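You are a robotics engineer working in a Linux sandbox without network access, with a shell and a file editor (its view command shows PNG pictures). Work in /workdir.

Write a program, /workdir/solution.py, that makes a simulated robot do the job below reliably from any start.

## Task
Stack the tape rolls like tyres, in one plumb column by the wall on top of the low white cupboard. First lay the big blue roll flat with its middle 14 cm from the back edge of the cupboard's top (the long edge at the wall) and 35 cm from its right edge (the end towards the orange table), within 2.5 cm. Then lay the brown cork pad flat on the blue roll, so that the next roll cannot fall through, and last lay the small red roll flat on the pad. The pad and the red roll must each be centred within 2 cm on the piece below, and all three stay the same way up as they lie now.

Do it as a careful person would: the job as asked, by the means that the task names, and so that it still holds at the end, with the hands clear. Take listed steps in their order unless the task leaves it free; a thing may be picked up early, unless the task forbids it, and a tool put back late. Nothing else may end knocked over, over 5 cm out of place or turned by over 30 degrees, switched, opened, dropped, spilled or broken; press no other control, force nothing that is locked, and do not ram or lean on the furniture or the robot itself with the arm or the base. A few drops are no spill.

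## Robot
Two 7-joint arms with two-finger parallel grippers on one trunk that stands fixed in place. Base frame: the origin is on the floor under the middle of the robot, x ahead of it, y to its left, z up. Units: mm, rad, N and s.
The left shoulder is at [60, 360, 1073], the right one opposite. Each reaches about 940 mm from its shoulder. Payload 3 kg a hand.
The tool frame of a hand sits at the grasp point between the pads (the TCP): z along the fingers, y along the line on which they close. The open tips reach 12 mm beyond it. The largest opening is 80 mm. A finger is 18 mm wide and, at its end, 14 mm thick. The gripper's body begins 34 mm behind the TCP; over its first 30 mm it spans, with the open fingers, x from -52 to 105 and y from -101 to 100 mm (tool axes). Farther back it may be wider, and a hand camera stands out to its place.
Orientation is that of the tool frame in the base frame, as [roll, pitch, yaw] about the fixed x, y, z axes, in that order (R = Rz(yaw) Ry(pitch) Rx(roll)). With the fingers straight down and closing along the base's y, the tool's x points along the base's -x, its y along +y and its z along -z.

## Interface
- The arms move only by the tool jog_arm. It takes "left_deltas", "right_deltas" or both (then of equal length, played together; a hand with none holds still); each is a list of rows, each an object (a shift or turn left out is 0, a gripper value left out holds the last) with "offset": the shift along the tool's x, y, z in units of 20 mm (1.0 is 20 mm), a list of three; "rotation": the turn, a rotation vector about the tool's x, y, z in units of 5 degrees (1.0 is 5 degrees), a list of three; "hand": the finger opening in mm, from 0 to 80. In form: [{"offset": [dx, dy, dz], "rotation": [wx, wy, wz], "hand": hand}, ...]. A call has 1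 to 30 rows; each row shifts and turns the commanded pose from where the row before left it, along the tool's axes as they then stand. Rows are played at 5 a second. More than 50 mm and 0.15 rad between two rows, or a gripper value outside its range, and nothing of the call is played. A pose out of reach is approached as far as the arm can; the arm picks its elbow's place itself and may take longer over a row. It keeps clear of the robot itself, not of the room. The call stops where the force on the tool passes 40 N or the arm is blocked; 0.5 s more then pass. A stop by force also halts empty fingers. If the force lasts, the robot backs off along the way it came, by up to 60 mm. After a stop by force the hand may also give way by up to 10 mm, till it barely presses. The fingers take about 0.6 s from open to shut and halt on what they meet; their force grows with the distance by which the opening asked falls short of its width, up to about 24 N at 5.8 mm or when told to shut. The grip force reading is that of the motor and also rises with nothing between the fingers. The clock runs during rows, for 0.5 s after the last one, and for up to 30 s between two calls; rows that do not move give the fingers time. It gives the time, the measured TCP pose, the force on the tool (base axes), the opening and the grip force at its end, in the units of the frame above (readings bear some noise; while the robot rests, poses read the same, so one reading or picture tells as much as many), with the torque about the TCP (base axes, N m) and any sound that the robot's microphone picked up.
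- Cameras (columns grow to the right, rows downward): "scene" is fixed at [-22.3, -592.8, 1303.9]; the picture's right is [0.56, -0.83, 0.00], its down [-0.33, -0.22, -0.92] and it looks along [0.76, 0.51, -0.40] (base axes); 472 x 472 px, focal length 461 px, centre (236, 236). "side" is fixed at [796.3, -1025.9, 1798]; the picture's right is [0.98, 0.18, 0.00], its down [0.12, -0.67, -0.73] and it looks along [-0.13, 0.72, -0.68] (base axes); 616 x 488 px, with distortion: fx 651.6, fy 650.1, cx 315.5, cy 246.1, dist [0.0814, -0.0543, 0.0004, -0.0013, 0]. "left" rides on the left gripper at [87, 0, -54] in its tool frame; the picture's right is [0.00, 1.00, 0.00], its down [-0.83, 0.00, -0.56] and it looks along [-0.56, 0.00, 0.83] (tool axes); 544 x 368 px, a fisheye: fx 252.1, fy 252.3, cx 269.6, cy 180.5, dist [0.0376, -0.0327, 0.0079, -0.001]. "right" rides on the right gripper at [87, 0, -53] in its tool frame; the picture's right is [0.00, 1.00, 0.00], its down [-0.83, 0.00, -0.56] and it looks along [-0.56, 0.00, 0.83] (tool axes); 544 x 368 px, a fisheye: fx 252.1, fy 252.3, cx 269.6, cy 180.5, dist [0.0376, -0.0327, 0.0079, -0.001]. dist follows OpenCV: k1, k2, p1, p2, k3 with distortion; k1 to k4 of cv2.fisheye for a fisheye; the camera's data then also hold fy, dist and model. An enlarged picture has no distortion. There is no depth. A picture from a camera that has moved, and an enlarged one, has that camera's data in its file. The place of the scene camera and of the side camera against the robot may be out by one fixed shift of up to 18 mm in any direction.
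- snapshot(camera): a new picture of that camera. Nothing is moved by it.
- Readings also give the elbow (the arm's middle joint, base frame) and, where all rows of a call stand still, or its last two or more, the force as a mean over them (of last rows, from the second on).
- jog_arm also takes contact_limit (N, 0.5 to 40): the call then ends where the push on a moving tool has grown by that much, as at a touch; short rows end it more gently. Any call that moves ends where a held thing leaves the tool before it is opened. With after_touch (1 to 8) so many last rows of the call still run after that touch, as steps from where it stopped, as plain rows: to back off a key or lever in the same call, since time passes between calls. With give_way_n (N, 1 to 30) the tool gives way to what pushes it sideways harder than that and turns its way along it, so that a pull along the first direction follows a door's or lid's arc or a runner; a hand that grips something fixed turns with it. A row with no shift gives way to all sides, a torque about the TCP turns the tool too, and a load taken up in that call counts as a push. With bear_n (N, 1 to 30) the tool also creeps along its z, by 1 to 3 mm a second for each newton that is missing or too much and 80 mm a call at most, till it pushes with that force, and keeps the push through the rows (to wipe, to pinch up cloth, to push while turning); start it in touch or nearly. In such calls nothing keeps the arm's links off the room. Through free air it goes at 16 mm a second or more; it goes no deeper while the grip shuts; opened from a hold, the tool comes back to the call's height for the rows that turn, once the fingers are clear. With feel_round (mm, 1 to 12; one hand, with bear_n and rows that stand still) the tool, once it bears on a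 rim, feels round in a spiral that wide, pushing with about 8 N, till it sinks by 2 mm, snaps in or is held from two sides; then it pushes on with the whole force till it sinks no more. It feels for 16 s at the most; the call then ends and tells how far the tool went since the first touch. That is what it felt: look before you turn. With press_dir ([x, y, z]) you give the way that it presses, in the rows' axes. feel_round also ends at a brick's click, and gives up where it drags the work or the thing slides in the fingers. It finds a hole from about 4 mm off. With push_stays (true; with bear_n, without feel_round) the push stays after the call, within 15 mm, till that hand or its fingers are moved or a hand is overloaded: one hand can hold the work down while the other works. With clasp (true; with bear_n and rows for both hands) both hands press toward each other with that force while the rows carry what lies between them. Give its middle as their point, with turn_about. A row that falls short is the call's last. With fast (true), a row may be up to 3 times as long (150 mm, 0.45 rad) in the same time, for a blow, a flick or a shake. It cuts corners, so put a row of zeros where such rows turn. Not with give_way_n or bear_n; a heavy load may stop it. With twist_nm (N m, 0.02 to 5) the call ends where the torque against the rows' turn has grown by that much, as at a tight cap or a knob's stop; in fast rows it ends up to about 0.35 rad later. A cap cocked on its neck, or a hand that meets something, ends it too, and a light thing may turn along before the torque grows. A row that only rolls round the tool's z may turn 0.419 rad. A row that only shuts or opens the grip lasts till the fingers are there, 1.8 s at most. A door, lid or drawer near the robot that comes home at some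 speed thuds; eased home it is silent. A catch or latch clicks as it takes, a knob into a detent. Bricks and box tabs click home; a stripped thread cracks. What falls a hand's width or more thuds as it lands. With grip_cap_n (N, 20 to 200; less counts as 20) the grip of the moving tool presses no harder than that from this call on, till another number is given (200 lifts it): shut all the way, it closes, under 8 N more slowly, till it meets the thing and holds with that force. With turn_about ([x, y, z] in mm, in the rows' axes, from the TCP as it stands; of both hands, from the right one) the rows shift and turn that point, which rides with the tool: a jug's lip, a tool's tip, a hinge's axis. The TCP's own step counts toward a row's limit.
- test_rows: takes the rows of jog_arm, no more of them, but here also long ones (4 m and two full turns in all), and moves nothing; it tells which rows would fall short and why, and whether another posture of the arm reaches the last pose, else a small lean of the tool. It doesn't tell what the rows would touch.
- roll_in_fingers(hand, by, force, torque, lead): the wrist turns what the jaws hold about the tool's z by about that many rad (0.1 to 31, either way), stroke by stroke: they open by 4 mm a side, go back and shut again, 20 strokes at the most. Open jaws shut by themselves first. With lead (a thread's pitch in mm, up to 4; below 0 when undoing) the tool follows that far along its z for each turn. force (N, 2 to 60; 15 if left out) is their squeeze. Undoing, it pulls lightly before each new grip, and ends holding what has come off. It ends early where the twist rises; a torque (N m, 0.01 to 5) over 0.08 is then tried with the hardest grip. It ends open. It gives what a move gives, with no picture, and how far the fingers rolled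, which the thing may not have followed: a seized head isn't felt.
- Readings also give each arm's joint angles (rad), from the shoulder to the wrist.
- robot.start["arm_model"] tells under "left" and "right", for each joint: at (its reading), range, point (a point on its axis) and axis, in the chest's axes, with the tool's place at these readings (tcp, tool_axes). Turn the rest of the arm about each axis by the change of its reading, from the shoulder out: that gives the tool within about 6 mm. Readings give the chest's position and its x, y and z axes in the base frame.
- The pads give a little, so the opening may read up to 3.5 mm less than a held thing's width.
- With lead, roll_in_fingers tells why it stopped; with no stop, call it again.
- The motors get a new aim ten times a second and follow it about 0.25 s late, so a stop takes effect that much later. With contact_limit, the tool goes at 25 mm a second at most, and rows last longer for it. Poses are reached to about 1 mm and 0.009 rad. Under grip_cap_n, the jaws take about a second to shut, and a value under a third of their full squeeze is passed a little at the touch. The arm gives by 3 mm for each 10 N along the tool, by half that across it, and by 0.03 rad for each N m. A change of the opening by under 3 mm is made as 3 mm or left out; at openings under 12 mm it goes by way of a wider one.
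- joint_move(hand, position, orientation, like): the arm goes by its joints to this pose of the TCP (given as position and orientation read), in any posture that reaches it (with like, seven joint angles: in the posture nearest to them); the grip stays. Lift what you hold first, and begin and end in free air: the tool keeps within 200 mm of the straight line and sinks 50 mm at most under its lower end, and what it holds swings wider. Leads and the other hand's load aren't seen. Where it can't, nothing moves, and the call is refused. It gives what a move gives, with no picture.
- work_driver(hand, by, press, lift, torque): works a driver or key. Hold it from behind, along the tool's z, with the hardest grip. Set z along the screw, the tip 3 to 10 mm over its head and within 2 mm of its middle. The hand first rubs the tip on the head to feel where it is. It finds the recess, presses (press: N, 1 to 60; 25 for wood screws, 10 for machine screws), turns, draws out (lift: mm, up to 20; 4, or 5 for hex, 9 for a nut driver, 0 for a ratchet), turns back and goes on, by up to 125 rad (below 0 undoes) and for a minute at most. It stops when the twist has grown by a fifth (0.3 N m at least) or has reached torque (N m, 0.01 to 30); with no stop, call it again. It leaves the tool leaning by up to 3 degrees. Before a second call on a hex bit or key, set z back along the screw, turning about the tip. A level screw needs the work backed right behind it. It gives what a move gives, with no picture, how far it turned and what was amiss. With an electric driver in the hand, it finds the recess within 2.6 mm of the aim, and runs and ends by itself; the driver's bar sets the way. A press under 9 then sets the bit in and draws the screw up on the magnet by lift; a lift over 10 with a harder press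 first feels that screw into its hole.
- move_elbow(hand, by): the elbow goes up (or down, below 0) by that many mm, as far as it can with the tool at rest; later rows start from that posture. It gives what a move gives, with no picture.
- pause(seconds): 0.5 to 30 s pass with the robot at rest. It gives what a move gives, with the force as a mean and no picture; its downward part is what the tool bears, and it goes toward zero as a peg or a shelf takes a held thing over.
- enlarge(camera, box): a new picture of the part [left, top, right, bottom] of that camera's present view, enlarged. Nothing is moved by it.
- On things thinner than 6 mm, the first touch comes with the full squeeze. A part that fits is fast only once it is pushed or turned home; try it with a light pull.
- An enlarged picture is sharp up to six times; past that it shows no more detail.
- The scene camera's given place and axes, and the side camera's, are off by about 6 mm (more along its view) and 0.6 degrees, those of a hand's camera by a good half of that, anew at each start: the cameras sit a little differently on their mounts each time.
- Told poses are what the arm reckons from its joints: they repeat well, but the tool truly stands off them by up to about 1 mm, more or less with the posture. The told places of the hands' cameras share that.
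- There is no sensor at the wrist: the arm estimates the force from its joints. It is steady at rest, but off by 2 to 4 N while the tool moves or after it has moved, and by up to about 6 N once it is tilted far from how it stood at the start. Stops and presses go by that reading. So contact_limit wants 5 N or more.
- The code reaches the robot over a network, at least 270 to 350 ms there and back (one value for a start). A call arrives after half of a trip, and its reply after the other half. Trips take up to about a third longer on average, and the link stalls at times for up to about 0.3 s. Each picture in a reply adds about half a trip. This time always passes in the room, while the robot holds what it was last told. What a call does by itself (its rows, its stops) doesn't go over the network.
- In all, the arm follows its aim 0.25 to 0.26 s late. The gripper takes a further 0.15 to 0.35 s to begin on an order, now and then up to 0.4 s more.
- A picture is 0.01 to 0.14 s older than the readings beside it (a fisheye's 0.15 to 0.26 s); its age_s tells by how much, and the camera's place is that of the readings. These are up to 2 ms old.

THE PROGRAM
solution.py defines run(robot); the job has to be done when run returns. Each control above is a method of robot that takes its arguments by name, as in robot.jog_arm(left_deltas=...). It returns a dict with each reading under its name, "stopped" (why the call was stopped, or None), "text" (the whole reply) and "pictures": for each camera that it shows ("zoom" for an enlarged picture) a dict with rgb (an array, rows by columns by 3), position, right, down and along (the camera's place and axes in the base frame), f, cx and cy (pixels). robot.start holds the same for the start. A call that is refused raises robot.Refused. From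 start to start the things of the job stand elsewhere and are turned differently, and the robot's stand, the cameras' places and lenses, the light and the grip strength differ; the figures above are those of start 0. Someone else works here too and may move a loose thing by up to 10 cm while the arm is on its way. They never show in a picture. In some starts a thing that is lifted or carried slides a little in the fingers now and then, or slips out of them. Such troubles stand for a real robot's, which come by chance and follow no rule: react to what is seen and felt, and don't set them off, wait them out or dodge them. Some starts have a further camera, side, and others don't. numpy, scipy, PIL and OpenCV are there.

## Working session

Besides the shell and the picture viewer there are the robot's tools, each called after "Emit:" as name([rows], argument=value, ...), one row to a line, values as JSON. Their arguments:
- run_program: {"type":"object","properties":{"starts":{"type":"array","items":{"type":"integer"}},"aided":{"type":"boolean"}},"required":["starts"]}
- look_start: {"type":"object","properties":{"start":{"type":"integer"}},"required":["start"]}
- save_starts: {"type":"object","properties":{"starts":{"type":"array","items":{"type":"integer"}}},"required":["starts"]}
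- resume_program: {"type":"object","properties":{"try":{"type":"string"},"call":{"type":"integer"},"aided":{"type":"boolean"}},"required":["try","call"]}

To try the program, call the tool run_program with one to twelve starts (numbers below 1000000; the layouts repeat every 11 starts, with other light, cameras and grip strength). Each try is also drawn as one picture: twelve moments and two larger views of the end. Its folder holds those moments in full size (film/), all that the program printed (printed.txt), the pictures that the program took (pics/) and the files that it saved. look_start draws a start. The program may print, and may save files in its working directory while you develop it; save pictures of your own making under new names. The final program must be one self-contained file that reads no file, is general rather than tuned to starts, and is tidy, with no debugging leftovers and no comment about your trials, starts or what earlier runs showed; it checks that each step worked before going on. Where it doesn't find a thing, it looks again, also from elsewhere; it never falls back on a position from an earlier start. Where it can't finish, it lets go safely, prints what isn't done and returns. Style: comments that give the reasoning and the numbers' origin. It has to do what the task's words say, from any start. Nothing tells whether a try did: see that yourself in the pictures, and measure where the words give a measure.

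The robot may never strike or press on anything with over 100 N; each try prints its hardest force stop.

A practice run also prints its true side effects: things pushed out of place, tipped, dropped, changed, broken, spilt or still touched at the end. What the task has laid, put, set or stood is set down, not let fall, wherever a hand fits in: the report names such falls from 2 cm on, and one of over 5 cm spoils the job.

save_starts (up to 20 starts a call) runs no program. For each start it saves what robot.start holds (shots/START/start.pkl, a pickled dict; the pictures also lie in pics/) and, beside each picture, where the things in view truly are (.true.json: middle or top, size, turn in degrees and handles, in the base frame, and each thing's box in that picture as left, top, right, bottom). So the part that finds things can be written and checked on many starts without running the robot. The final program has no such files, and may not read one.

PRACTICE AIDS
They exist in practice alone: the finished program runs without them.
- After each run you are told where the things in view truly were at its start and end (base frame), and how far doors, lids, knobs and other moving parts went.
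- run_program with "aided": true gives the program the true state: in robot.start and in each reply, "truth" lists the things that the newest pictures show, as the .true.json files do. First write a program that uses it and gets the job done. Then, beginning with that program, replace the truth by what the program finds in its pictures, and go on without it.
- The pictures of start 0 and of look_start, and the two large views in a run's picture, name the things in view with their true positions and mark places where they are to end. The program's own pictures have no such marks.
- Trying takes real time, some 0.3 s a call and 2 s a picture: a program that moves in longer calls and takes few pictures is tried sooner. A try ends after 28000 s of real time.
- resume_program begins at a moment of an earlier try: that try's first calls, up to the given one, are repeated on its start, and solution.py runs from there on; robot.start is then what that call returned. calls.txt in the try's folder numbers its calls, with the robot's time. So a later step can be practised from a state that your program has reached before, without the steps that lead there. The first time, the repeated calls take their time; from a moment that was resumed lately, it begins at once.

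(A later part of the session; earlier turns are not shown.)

View /workdir/dev/m.png

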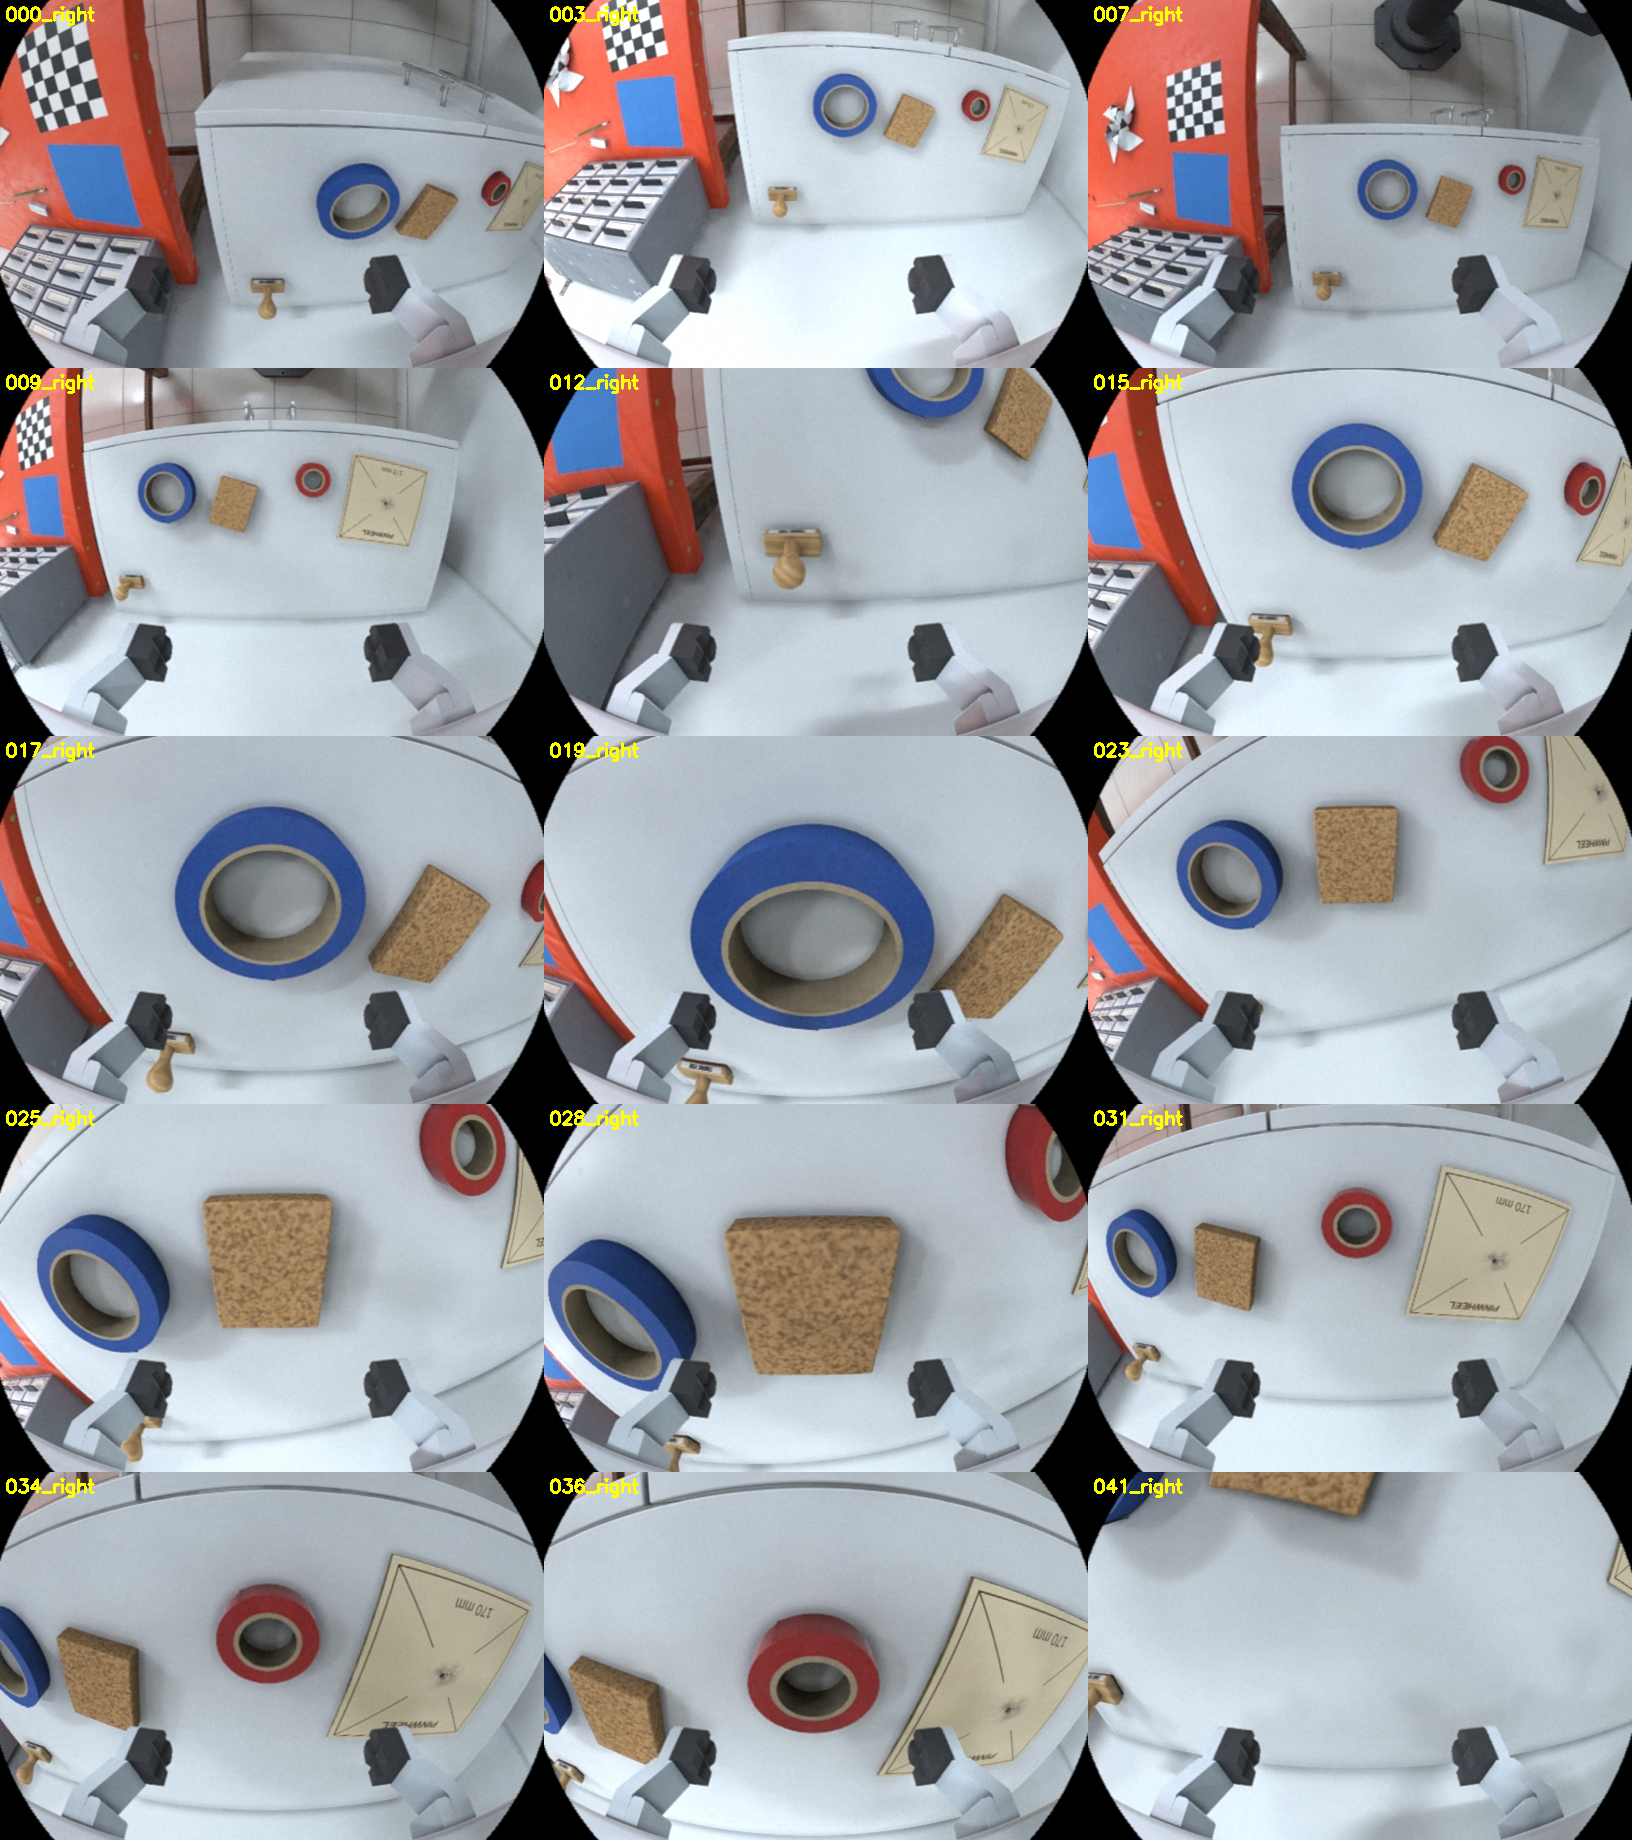

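View /workdir/runs/002_start0/pics/004_zoom.png

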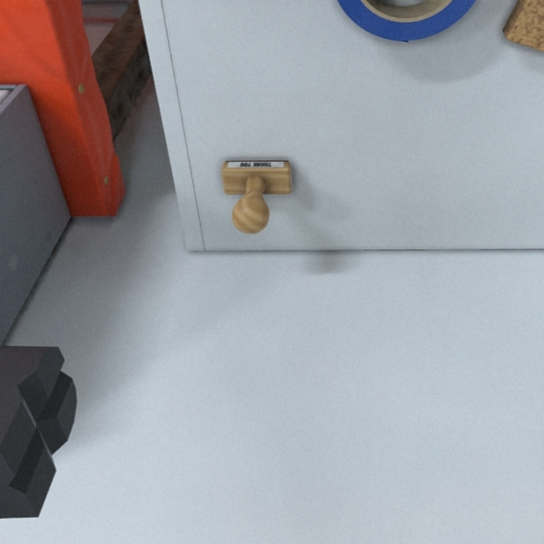

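```bash
cd /workdir; cat > solution.py <<'E'
import numpy as np, pickle, time
from scipy.spatial.transform import Rotation as Ro
np.set_printoptions(suppress=True,linewidth=200)
DOWN=np.diag([-1.,1.,-1.])
def Rz(a): return Ro.from_euler('z',a).as_matrix()
def Ry(a): return Ro.from_euler('y',a).as_matrix()
NAMES=('masking tape','cork pad','insulating tape')
class B:
    def __init__(s,robot):
        s.r=robot; s.last=robot.start; s.log=[('start',robot.start)]; s.truth={}; s.note(robot.start)
        s.cmd={h:s.pose(h) for h in ('left','right')}
    def note(s,r):
        for t in r.get('truth',[]) or []: s.truth[t['name']]=t
    def call(s,name,tag=None,**k):
        r=getattr(s.r,name)(**k); s.log.append((tag or name,r)); s.note(r)
        if 'right_position' in r: s.last=r
        return r
    def snap(s,tag):
        s.call('snapshot',tag=tag,camera='right')
        print('  snap',tag,[(s.truth[n]['centre'],s.truth[n]['yaw'],s.truth[n]['tilt']) for n in NAMES if n in s.truth])
    def pose(s,h): return np.array(s.last[h+'_position']),Ro.from_euler('xyz',s.last[h+'_orientation']).as_matrix()
    def rows(s,h,p,R,step=40,hand=None):
        p0,R0=s.cmd[h]; rv=Ro.from_matrix(R0.T@R).as_rotvec()
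        n=int(min(30,max(1,np.ceil(np.linalg.norm(p-p0)/step),np.ceil(np.linalg.norm(rv)/0.13))))
        rows=[]
        for k in range(n):
            Rk=R0@Ro.from_rotvec(rv*k/n).as_matrix()
            row={'offset':(Rk.T@(p-p0)/n/20).tolist(),'rotation':(np.degrees(rv)/n/5).tolist()}
            if hand is not None: row['hand']=hand
            rows.append(row)
        return rows
    def move(s,h,p,R,step=40,hand=None,**k):
        p=np.array(p,float)
        r=s.call('jog_arm',**{h+'_deltas':s.rows(h,p,R,step,hand)},**k)
        p1,R1=s.pose(h)
        s.cmd[h]=(p1,R1) if r['stopped'] else (p,R)
        print('move',h,p.round(1),'err',(p1-p).round(1),Ro.from_matrix(R.T@R1).as_rotvec().round(4),'stop',r['stopped'],'F',r[h+'_ft_force'],'w',r[h+'_grip_width'],r[h+'_gripper_force'],'t',r['clock'],r[h+'_joint angles'])
        std=('clock','left','right','chest')
        for l in r['text'].split('\n'):
            if not l.startswith(std): print('      >>',l)
        return r
def run(robot):
    b=B(robot)
    try: job(b)
    finally: pickle.dump(b.log,open('log.pkl','wb'))
def job(b):
    top=np.array(b.truth['cupboard top']['top'])
    b.move('left',[340,300,1300],DOWN)
    for i,(dy,pitch) in enumerate(((-280,0.15),(0,0.15))):
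        b.move('right',[top[0]-90,top[1]+dy,1180],Ry(pitch)@DOWN); b.snap('survey')
    goal=top+[58,-50,0]
    base=0
    for name,H in zip(NAMES,(25,18,19)):
        for attempt in range(4):
            t=b.truth[name]; c=np.array(t['centre'])
            yaw=0; off=np.zeros(3); w=80
            if name=='cork pad': yaw=(np.radians(t['yaw'])+np.pi/2)%np.pi-np.pi/2
            if name=='masking tape': off=np.array([0,47,0]); w=50
            R=Rz(yaw)@DOWN
            foot=c[2]-H/2
            g=c+off; g[2]=foot+16
            b.move('right',g+[0,0,110],R,hand=80); b.snap('hover '+name)
            b.move('right',g+[0,0,45],R,20); b.snap('close '+name)
            if np.linalg.norm(np.array(b.truth[name]['centre'])-c)>2: print('MOVED'); continue
            b.move('right',g+[0,0,45],R,hand=w)
            b.move('right',g,R,10,contact_limit=10); b.snap('at '+name)
            b.move('right',g,R,hand=0); b.snap('gripped '+name)
            lift=max(base+12,37)
            b.move('right',g+[0,0,lift],R,10); b.snap('lifted '+name)
            p=goal+off+[0,0,16]
            R2=DOWN if name!='cork pad' else Rz(yaw/2)@DOWN
            b.move('right',p+[0,0,lift],R2,20); b.snap('carried '+name)
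            if b.last['right_grip_width']<5:
                print('LOST'); b.move('right',p+[0,0,150],R2,hand=80); b.move('right',[top[0]-90,top[1]-100,1180],Ry(.15)@DOWN); b.snap('survey'); continue
            b.move('right',p+[0,0,base-4],R2,5,contact_limit=6); b.snap('down '+name)
            b.move('right',*b.cmd['right'],hand=w); b.snap('open '+name)
            b.move('right',p+[0,0,base+100],R2,20); b.move('right',*b.cmd['right'],hand=80); b.snap('after '+name)
            break
        base+=H
        b.move('right',[top[0]-90,top[1]-280,1180],Ry(.15)@DOWN); b.snap('survey')
        b.move('right',[top[0]-90,top[1],1180],Ry(.15)@DOWN); b.snap('survey')
E
```

```text
(no output)
```

Emit:
run_program(starts=[0,1,10], aided=true)

```text
start 0: the program ran to its end; ended at 132 s after 93 calls; force stops 0; side effects: none; picture: runs/003_start0/film.png
truly, at the start (base frame, mm): masking tape middle [651.0, -256.0, 812.0], turned 92.0 degrees; cupboard top top [748.0, -60.0, 800.0], turned -90.0 degrees; cork pad middle [679.0, -129.0, 809.0], turned 161.0 degrees; insulating tape middle [634.0, 15.0, 809.0], turned -59.0 degrees; square plywood template middle [675.0, 164.0, 802.0], turned -97.0 degrees; rubber stamp middle [848.0, -380.0, 839.0], turned -90.0 degrees; chequered paper square middle [455.0, -695.0, 760.0], its own corners [[364.0, -616.0, 761.0], [376.0, -786.0, 760.0], [546.0, -774.0, 760.0], [534.0, -604.0, 760.0]], 100% lying open; top left parts cabinet drawer middle [851.0, -644.0, 1008.0], slid to 0.0 (shut 0.0, open 125.0); blue paper square middle [660.0, -690.0, 760.0], its own corners [[583.0, -598.0, 760.0], [568.0, -767.0, 761.0], [737.0, -782.0, 761.0], [752.0, -613.0, 760.0]], 100% lying open; second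 left parts cabinet drawer middle [851.0, -644.0, 935.0], slid to 0.0 (shut 0.0, open 125.0)
truly, at the end (base frame, mm): masking tape middle [808.0, -111.0, 812.0], turned 93.0 degrees; cupboard top top [748.0, -60.0, 800.0], turned -90.0 degrees; cork pad middle [806.0, -112.0, 834.0], turned 170.0 degrees; insulating tape middle [805.0, -111.0, 852.0], turned -58.0 degrees; square plywood template middle [675.0, 164.0, 802.0], turned -97.0 degrees
truly, parts that move: top left parts cabinet drawer slides from 0 (shut) to 125 (open) mm: 0 at the start, 0 to 0 on the way, 0 at the end; second left parts cabinet drawer slides from 0 (shut) to 125 (open) mm: 0 at the start, 0 to 0 on the way, 0 at the end; right cupboard door turns from 0 (shut) to 108 (open) degrees: 0 at the start, 0 to 0 on the way, 0 at the end; left cupboard door turns from 0 (shut) to 108 (open) degrees: 0 at the start, 0 to 0 on the way, 0 at the end
14, 0.843, 0.658]
  snap lifted insulating tape [([808.0, -111.0, 812.0], 93.0, 0), ([806.0, -112.0, 834.0], 170.0, 0), ([633.0, 15.0, 865.0], -58.0, 0)]
move right [ 806. -110.  871.] err [ 0.   0.  -1.1] [-0.0006  0.002  -0.0016] stop None F [0.6, -0.4, -2.3] w 61.6 24.0 t 116.6 [0.258, 1.052, 0.122, 0.944, -0.115, 1.152, 0.365]
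  snap carried insulating tape [([808.0, -111.0, 812.0], 93.0, 0), ([806.0, -112.0, 834.0], 170.0, 0), ([805.0, -111.0, 864.0], -58.0, 0)]
move right [ 806. -110.  855.] err [0.  0.2 3.3] [ 0.0016 -0.002  -0.0016] stop stopped in row 4 (right hand): the force on the tool changed by as much as was asked; the commanded pose now lies on the row's line, as far along as the tool got F [0.0, -1.5, -0.9] w 61.6 23.9 t 119.1 [0.26, 1.068, 0.119, 0.946, -0.117, 1.133, 0.365]
      >> stopped in row 4 (right hand): the force on the tool changed by as much as was asked; the commanded pose now lies on the row's line, as far along as the tool got
  snap down insulating tape [([808.0, -111.0, 812.0], 93.0, 0), ([806.0, -112.0, 834.0], 170.0, 0), ([805.0, -111.0, 853.0], -58.0, 0)]
move right [ 806.  -109.8  858.3] err [0.  0.1 0. ] [0. 0. 0.] stop None F [0.0, -1.2, -1.7] w 79.9 0.1 t 121.2 [0.26, 1.068, 0.119, 0.946, -0.117, 1.133, 0.367]
  snap open insulating tape [([808.0, -111.0, 812.0], 93.0, 0), ([806.0, -112.0, 834.0], 170.0, 0), ([805.0, -111.0, 852.0], -58.0, 0)]
move right [ 806. -110.  959.] err [-0.2 -0.1 -0.3] [ 0.0016 -0.002  -0.0016] stop None F [0.4, -1.7, -3.4] w 79.9 0.0 t 123.8 [0.262, 0.962, 0.122, 0.878, -0.106, 1.307, 0.358]
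move right [ 806. -110.  959.] err [-0.2 -0.2 -0.5] [ 0.0016 -0.002  -0.0016] stop None F [0.5, -1.5, -3.0] w 79.9 0.1 t 124.9 [0.262, 0.963, 0.122, 0.876, -0.106, 1.307, 0.358]
  snap after insulating tape [([808.0, -111.0, 812.0], 93.0, 0), ([806.0, -112.0, 834.0], 170.0, 0), ([805.0, -111.0, 852.0], -58.0, 0)]
move right [ 658. -340. 1180.] err [-0.6 -1.2  0.4] [-0.0038 -0.002   0.0016] stop None F [0.4, -0.4, -2.6] w 79.9 0.0 t 128.2 [-0.035, 0.223, 0.073, 1.47, -0.005, 1.597, 0.04]
  snap survey [([808.0, -111.0, 812.0], 93.0, 0), ([806.0, -112.0, 834.0], 170.0, 0), ([805.0, -111.0, 852.0], -58.0, 0)]
move right [ 658.  -60. 1180.] err [ 0.6 -0.7  0.2] [-0.0011  0.002   0.0036] stop None F [0.6, -1.0, -1.7] w 79.9 0.1 t 131.1 [0.304, 0.525, 0.22, 1.033, -0.038, 1.726, 0.501]
  snap survey [([808.0, -111.0, 812.0], 93.0, 0), ([806.0, -112.0, 834.0], 170.0, 0), ([805.0, -111.0, 852.0], -58.0, 0)]

start 1: the program ran to its end; ended at 125 s after 93 calls; force stops 1, the hardest at 40 N; side effects: none; picture: runs/003_start1/film.png
truly, at the start (base frame, mm): masking tape middle [334.0, -367.0, 812.0], turned -16.0 degrees; cupboard top top [448.0, -60.0, 800.0], turned -90.0 degrees; cork pad middle [352.0, -86.0, 809.0], turned 95.0 degrees; insulating tape middle [449.0, -238.0, 809.0], turned 153.0 degrees; top left parts cabinet drawer middle [551.0, -644.0, 1008.0], slid to 0.0 (shut 0.0, open 125.0); second left parts cabinet drawer middle [551.0, -644.0, 935.0], slid to 0.0 (shut 0.0, open 125.0); rubber stamp middle [548.0, -380.0, 839.0], turned -90.0 degrees; third left parts cabinet drawer middle [551.0, -644.0, 862.0], slid to 0.0 (shut 0.0, open 125.0); square plywood template middle [375.0, 84.0, 802.0], turned -97.0 degrees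; top second parts cabinet drawer middle [551.0, -741.0, 1008.0], slid to 0.0 (shut 0.0, open 125.0); second second parts cabinet drawer middle [551.0, -741.0, 935.0], slid to 0.0 (shut 0.0, open 125.0); bottom left parts cabinet drawer middle [551.0, -644.0, 789.0], slid to 0.0 (shut 0.0, open 125.0); third second parts cabinet drawer middle [551.0, -741.0, 862.0], slid to 0.0 (shut 0.0, open 125.0); blue paper square middle [360.0, -690.0, 760.0], its own corners [[283.0, -598.0, 760.0], [268.0, -767.0, 761.0], [437.0, -782.0, 761.0], [452.0, -613.0, 760.0]], 100% lying open; bottom second parts cabinet drawer middle [551.0, -741.0, 789.0], slid to 0.0 (shut 0.0, open 125.0); second third parts cabinet drawer middle [551.0, -838.0, 935.0], slid to 0.0 (shut 0.0, open 125.0)
truly, at the end (base frame, mm): masking tape middle [353.0, -270.0, 812.0], turned -19.0 degrees; cupboard top top [448.0, -60.0, 800.0], turned -90.0 degrees; cork pad middle [506.0, -110.0, 809.0], turned 138.0 degrees; insulating tape middle [506.0, -111.0, 827.0], turned 158.0 degrees; square plywood template middle [375.0, 84.0, 802.0], turned -97.0 degrees
truly, parts that move: top left parts cabinet drawer slides from 0 (shut) to 125 (open) mm: 0 at the start, 0 to 0 on the way, 0 at the end; second left parts cabinet drawer slides from 0 (shut) to 125 (open) mm: 0 at the start, 0 to 0 on the way, 0 at the end; third left parts cabinet drawer slides from 0 (shut) to 125 (open) mm: 0 at the start, 0 to 0 on the way, 0 at the end; top second parts cabinet drawer slides from 0 (shut) to 125 (open) mm: 0 at the start, 0 to 0 on the way, 0 at the end; second second parts cabinet drawer slides from 0 (shut) to 125 (open) mm: 0 at the start, 0 to 0 on the way, 0 at the end; bottom left parts cabinet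 drawer slides from 0 (shut) to 125 (open) mm: 0 at the start, 0 to 0 on the way, 0 at the end; third second parts cabinet drawer slides from 0 (shut) to 125 (open) mm: 0 at the start, 0 to 0 on the way, 0 at the end; bottom second parts cabinet drawer slides from 0 (shut) to 125 (open) mm: 0 at the start, 0 to 0 on the way, 0 at the end
ed insulating tape [([353.0, -270.0, 812.0], -19.0, 0), ([506.0, -110.0, 809.0], 138.0, 0), ([449.0, -239.0, 865.0], 153.0, 0)]
move right [ 506. -110.  871.] err [ 0.1 -0.3  1.1] [-0.0016  0.005   0.0016] stop None F [-1.8, 0.2, -1.0] w 61.2 27.1 t 109.9 [-1.258, -1.15, 1.698, 2.248, 1.306, 1.222, -0.288]
      >> stops so far: 1, the hardest at 40 N
  snap carried insulating tape [([353.0, -270.0, 812.0], -19.0, 0), ([506.0, -110.0, 809.0], 138.0, 0), ([506.0, -110.0, 866.0], 153.0, 0)]
move right [ 506. -110.  855.] err [-0.2 -0.6  0.5] [-0.0016  0.005   0.0016] stop None F [-0.1, 0.3, -0.1] w 60.8 25.6 t 112.2 [-1.274, -1.157, 1.738, 2.248, 1.335, 1.197, -0.298]
      >> stops so far: 1, the hardest at 40 N
  snap down insulating tape [([353.0, -270.0, 812.0], -19.0, 0), ([506.0, -110.0, 809.0], 138.0, 0), ([506.0, -111.0, 849.0], 158.0, 0)]
move right [ 506. -110.  855.] err [-0.3 -0.7  0.6] [-0.0016  0.005   0.0016] stop None F [-0.2, 0.3, 0.2] w 79.6 0.1 t 114.2 [-1.274, -1.157, 1.738, 2.248, 1.335, 1.197, -0.298]
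      >> stops so far: 1, the hardest at 40 N
  snap open insulating tape [([353.0, -270.0, 812.0], -19.0, 0), ([506.0, -110.0, 809.0], 138.0, 0), ([506.0, -111.0, 827.0], 158.0, 0)]
move right [ 506. -110.  959.] err [0.4 0.  0.9] [-0.0016  0.005   0.0016] stop None F [-1.0, 0.9, -0.3] w 79.6 0.2 t 116.8 [-1.192, -1.096, 1.503, 2.225, 1.148, 1.344, -0.241]
      >> stops so far: 1, the hardest at 40 N
move right [ 506. -110.  959.] err [ 0.5 -0.3  0.6] [-0.0016  0.005   0.0016] stop None F [-1.3, 0.6, 0.0] w 79.6 0.1 t 117.8 [-1.192, -1.096, 1.503, 2.225, 1.148, 1.344, -0.241]
      >> stops so far: 1, the hardest at 40 N
  snap after insulating tape [([353.0, -270.0, 812.0], -19.0, 0), ([506.0, -110.0, 809.0], 138.0, 0), ([506.0, -111.0, 827.0], 158.0, 0)]
move right [ 358. -340. 1180.] err [ 1.7 -0.3  1.7] [-0.0003  0.004  -0.0004] stop None F [-0.7, 0.3, -1.5] w 79.6 0.2 t 121.1 [-1.049, -1.059, 0.688, 2.37, 0.503, 1.817, -0.604]
      >> stops so far: 1, the hardest at 40 N
  snap survey [([353.0, -270.0, 812.0], -19.0, 0), ([506.0, -110.0, 809.0], 138.0, 0), ([506.0, -111.0, 827.0], 158.0, 0)]
move right [ 358.  -60. 1180.] err [ 1.2 -0.8  0.9] [0.0045 0.007  0.0006] stop None F [-1.2, -1.5, -0.2] w 79.6 0.0 t 124.0 [-0.93, -1.183, 0.962, 2.042, 0.904, 2.032, -0.063]
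      >> stops so far: 1, the hardest at 40 N
  snap survey [([353.0, -270.0, 812.0], -19.0, 0), ([506.0, -110.0, 809.0], 138.0, 0), ([506.0, -111.0, 827.0], 158.0, 0)]

start 10: the program ran to its end; ended at 223 s after 169 calls; force stops 0; side effects: none; picture: runs/003_start10/film.png
truly, at the start (base frame, mm): masking tape middle [444.0, -246.0, 812.0], turned -20.0 degrees; cupboard top top [448.0, -60.0, 800.0], turned -90.0 degrees; cork pad middle [322.0, -240.0, 809.0], turned 95.0 degrees; insulating tape middle [372.0, -107.0, 809.0], turned -17.0 degrees; rubber stamp middle [548.0, -380.0, 839.0], turned -90.0 degrees; square plywood template middle [375.0, 111.0, 802.0], turned -97.0 degrees; top left parts cabinet drawer middle [551.0, -644.0, 1008.0], slid to 0.0 (shut 0.0, open 125.0); second left parts cabinet drawer middle [551.0, -644.0, 935.0], slid to 0.0 (shut 0.0, open 125.0); third left parts cabinet drawer middle [551.0, -644.0, 862.0], slid to 0.0 (shut 0.0, open 125.0); bottom left parts cabinet drawer middle [551.0, -644.0, 789.0], slid to 0.0 (shut 0.0, open 125.0); top second parts cabinet drawer middle [551.0, -741.0, 1008.0], slid to 0.0 (shut 0.0, open 125.0); second second parts cabinet drawer middle [551.0, -741.0, 935.0], slid to 0.0 (shut 0.0, open 125.0); blue paper square middle [360.0, -690.0, 760.0], its own corners [[283.0, -598.0, 760.0], [268.0, -767.0, 761.0], [437.0, -782.0, 761.0], [452.0, -613.0, 760.0]], 100% lying open; third second parts cabinet drawer middle [551.0, -741.0, 862.0], slid to 0.0 (shut 0.0, open 125.0)
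truly, at the end (base frame, mm): masking tape middle [507.0, -110.0, 812.0], turned -22.0 degrees; cupboard top top [448.0, -60.0, 800.0], turned -90.0 degrees; cork pad middle [322.0, -240.0, 809.0], turned 95.0 degrees; insulating tape middle [372.0, -107.0, 809.0], turned -17.0 degrees
truly, parts that move: top left parts cabinet drawer slides from 0 (shut) to 125 (open) mm: 0 at the start, 0 to 0 on the way, 0 at the end; second left parts cabinet drawer slides from 0 (shut) to 125 (open) mm: 0 at the start, 0 to 0 on the way, 0 at the end; third left parts cabinet drawer slides from 0 (shut) to 125 (open) mm: 0 at the start, 0 to 0 on the way, 0 at the end; bottom left parts cabinet drawer slides from 0 (shut) to 125 (open) mm: 0 at the start, 0 to 0 on the way, 0 at the end; top second parts cabinet drawer slides from 0 (shut) to 125 (open) mm: 0 at the start, 0 to 0 on the way, 0 at the end; second second parts cabinet drawer slides from 0 (shut) to 125 (open) mm: 0 at the start, 0 to 0 on the way, 0 at the end; third second parts cabinet drawer slides from 0 (shut) to 125 (open) mm: 0 at the start, 0 to 0 on the way, 0 at the end; right cupboard door turns from 0 (shut) to 108 (open) degrees: 0 at the start, 0 to 0 on the way, 0 at the end
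004  0.016  -0.0226] stop None F [-2.1, -0.6, -0.5] w 80.1 0.1 t 203.2 [-1.55, 0.421, 2.208, 2.635, -0.445, 0.833, 0.995]
move right [ 372.  -107.   815.5] err [  1.1   4.4 106.2] [-0.0004  0.016  -0.0226] stop None F [-0.4, 0.2, 0.1] w 80.1 0.1 t 205.8 [-1.482, 0.279, 2.115, 2.676, -0.377, 0.663, 0.934]
  snap at insulating tape [([507.0, -110.0, 812.0], -22.0, 0), ([322.0, -240.0, 809.0], 95.0, 0), ([372.0, -107.0, 809.0], -17.0, 0)]
move right [ 372.  -107.   815.5] err [  1.    4.4 106.2] [-0.0004  0.016  -0.0226] stop None F [-0.4, 0.2, 0.1] w 0.0 15.7 t 208.3 [-1.482, 0.281, 2.115, 2.676, -0.377, 0.663, 0.935]
  snap gripped insulating tape [([507.0, -110.0, 812.0], -22.0, 0), ([322.0, -240.0, 809.0], 95.0, 0), ([372.0, -107.0, 809.0], -17.0, 0)]
move right [ 372.  -107.   870.5] err [  1.6   3.6 107. ] [-0.0004  0.016  -0.0226] stop None F [-0.9, -0.7, -0.8] w 0.0 16.6 t 210.8 [-1.581, 0.44, 2.246, 2.625, -0.436, 0.864, 0.99]
  snap lifted insulating tape [([507.0, -110.0, 812.0], -22.0, 0), ([322.0, -240.0, 809.0], 95.0, 0), ([372.0, -107.0, 809.0], -17.0, 0)]
move right [ 506. -110.  871.] err [  0.6   8.2 105. ] [-0.0014  0.018  -0.0246] stop None F [-0.3, -0.9, 0.8] w 0.0 17.0 t 213.6 [-1.332, -0.133, 1.843, 2.283, 0.183, 0.846, 0.365]
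  snap carried insulating tape [([507.0, -110.0, 812.0], -22.0, 0), ([322.0, -240.0, 809.0], 95.0, 0), ([372.0, -107.0, 809.0], -17.0, 0)]
LOST
move right [ 506. -110.  966.] err [  2.6   6.9 105.1] [-0.0004  0.016  -0.0226] stop None F [0.4, -1.1, 0.1] w 80.1 0.1 t 215.5 [-1.36, 0.243, 1.939, 2.155, -0.244, 1.1, 0.681]
move right [ 358. -160. 1180.] err [  6.2   4.2 106.1] [ 0.0016  0.007  -0.0203] stop None F [0.0, -2.6, -0.2] w 80.1 0.1 t 217.7 [-1.583, 0.677, 2.485, 1.958, -0.267, 1.827, 0.956]
  snap survey [([507.0, -110.0, 812.0], -22.0, 0), ([322.0, -240.0, 809.0], 95.0, 0), ([372.0, -107.0, 809.0], -17.0, 0)]
move right [ 358. -340. 1180.] err [  9.7   4.  106.2] [-0.0001  0.011  -0.0223] stop None F [-0.3, -1.7, -0.4] w 80.1 0.1 t 220.0 [-1.77, 0.991, 2.485, 2.03, -0.454, 2.046, 0.775]
  snap survey [([507.0, -110.0, 812.0], -22.0, 0), ([322.0, -240.0, 809.0], 95.0, 0), ([372.0, -107.0, 809.0], -17.0, 0)]
move right [ 358.  -60. 1180.] err [  4.    3.8 107.1] [ 0.0049  0.012  -0.0213] stop None F [-0.3, -1.6, -0.2] w 80.1 0.0 t 222.8 [-1.468, 0.428, 2.428, 1.81, -0.143, 1.752, 0.979]
  snap survey [([507.0, -110.0, 812.0], -22.0, 0), ([322.0, -240.0, 809.0], 95.0, 0), ([372.0, -107.0, 809.0], -17.0, 0)]
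```

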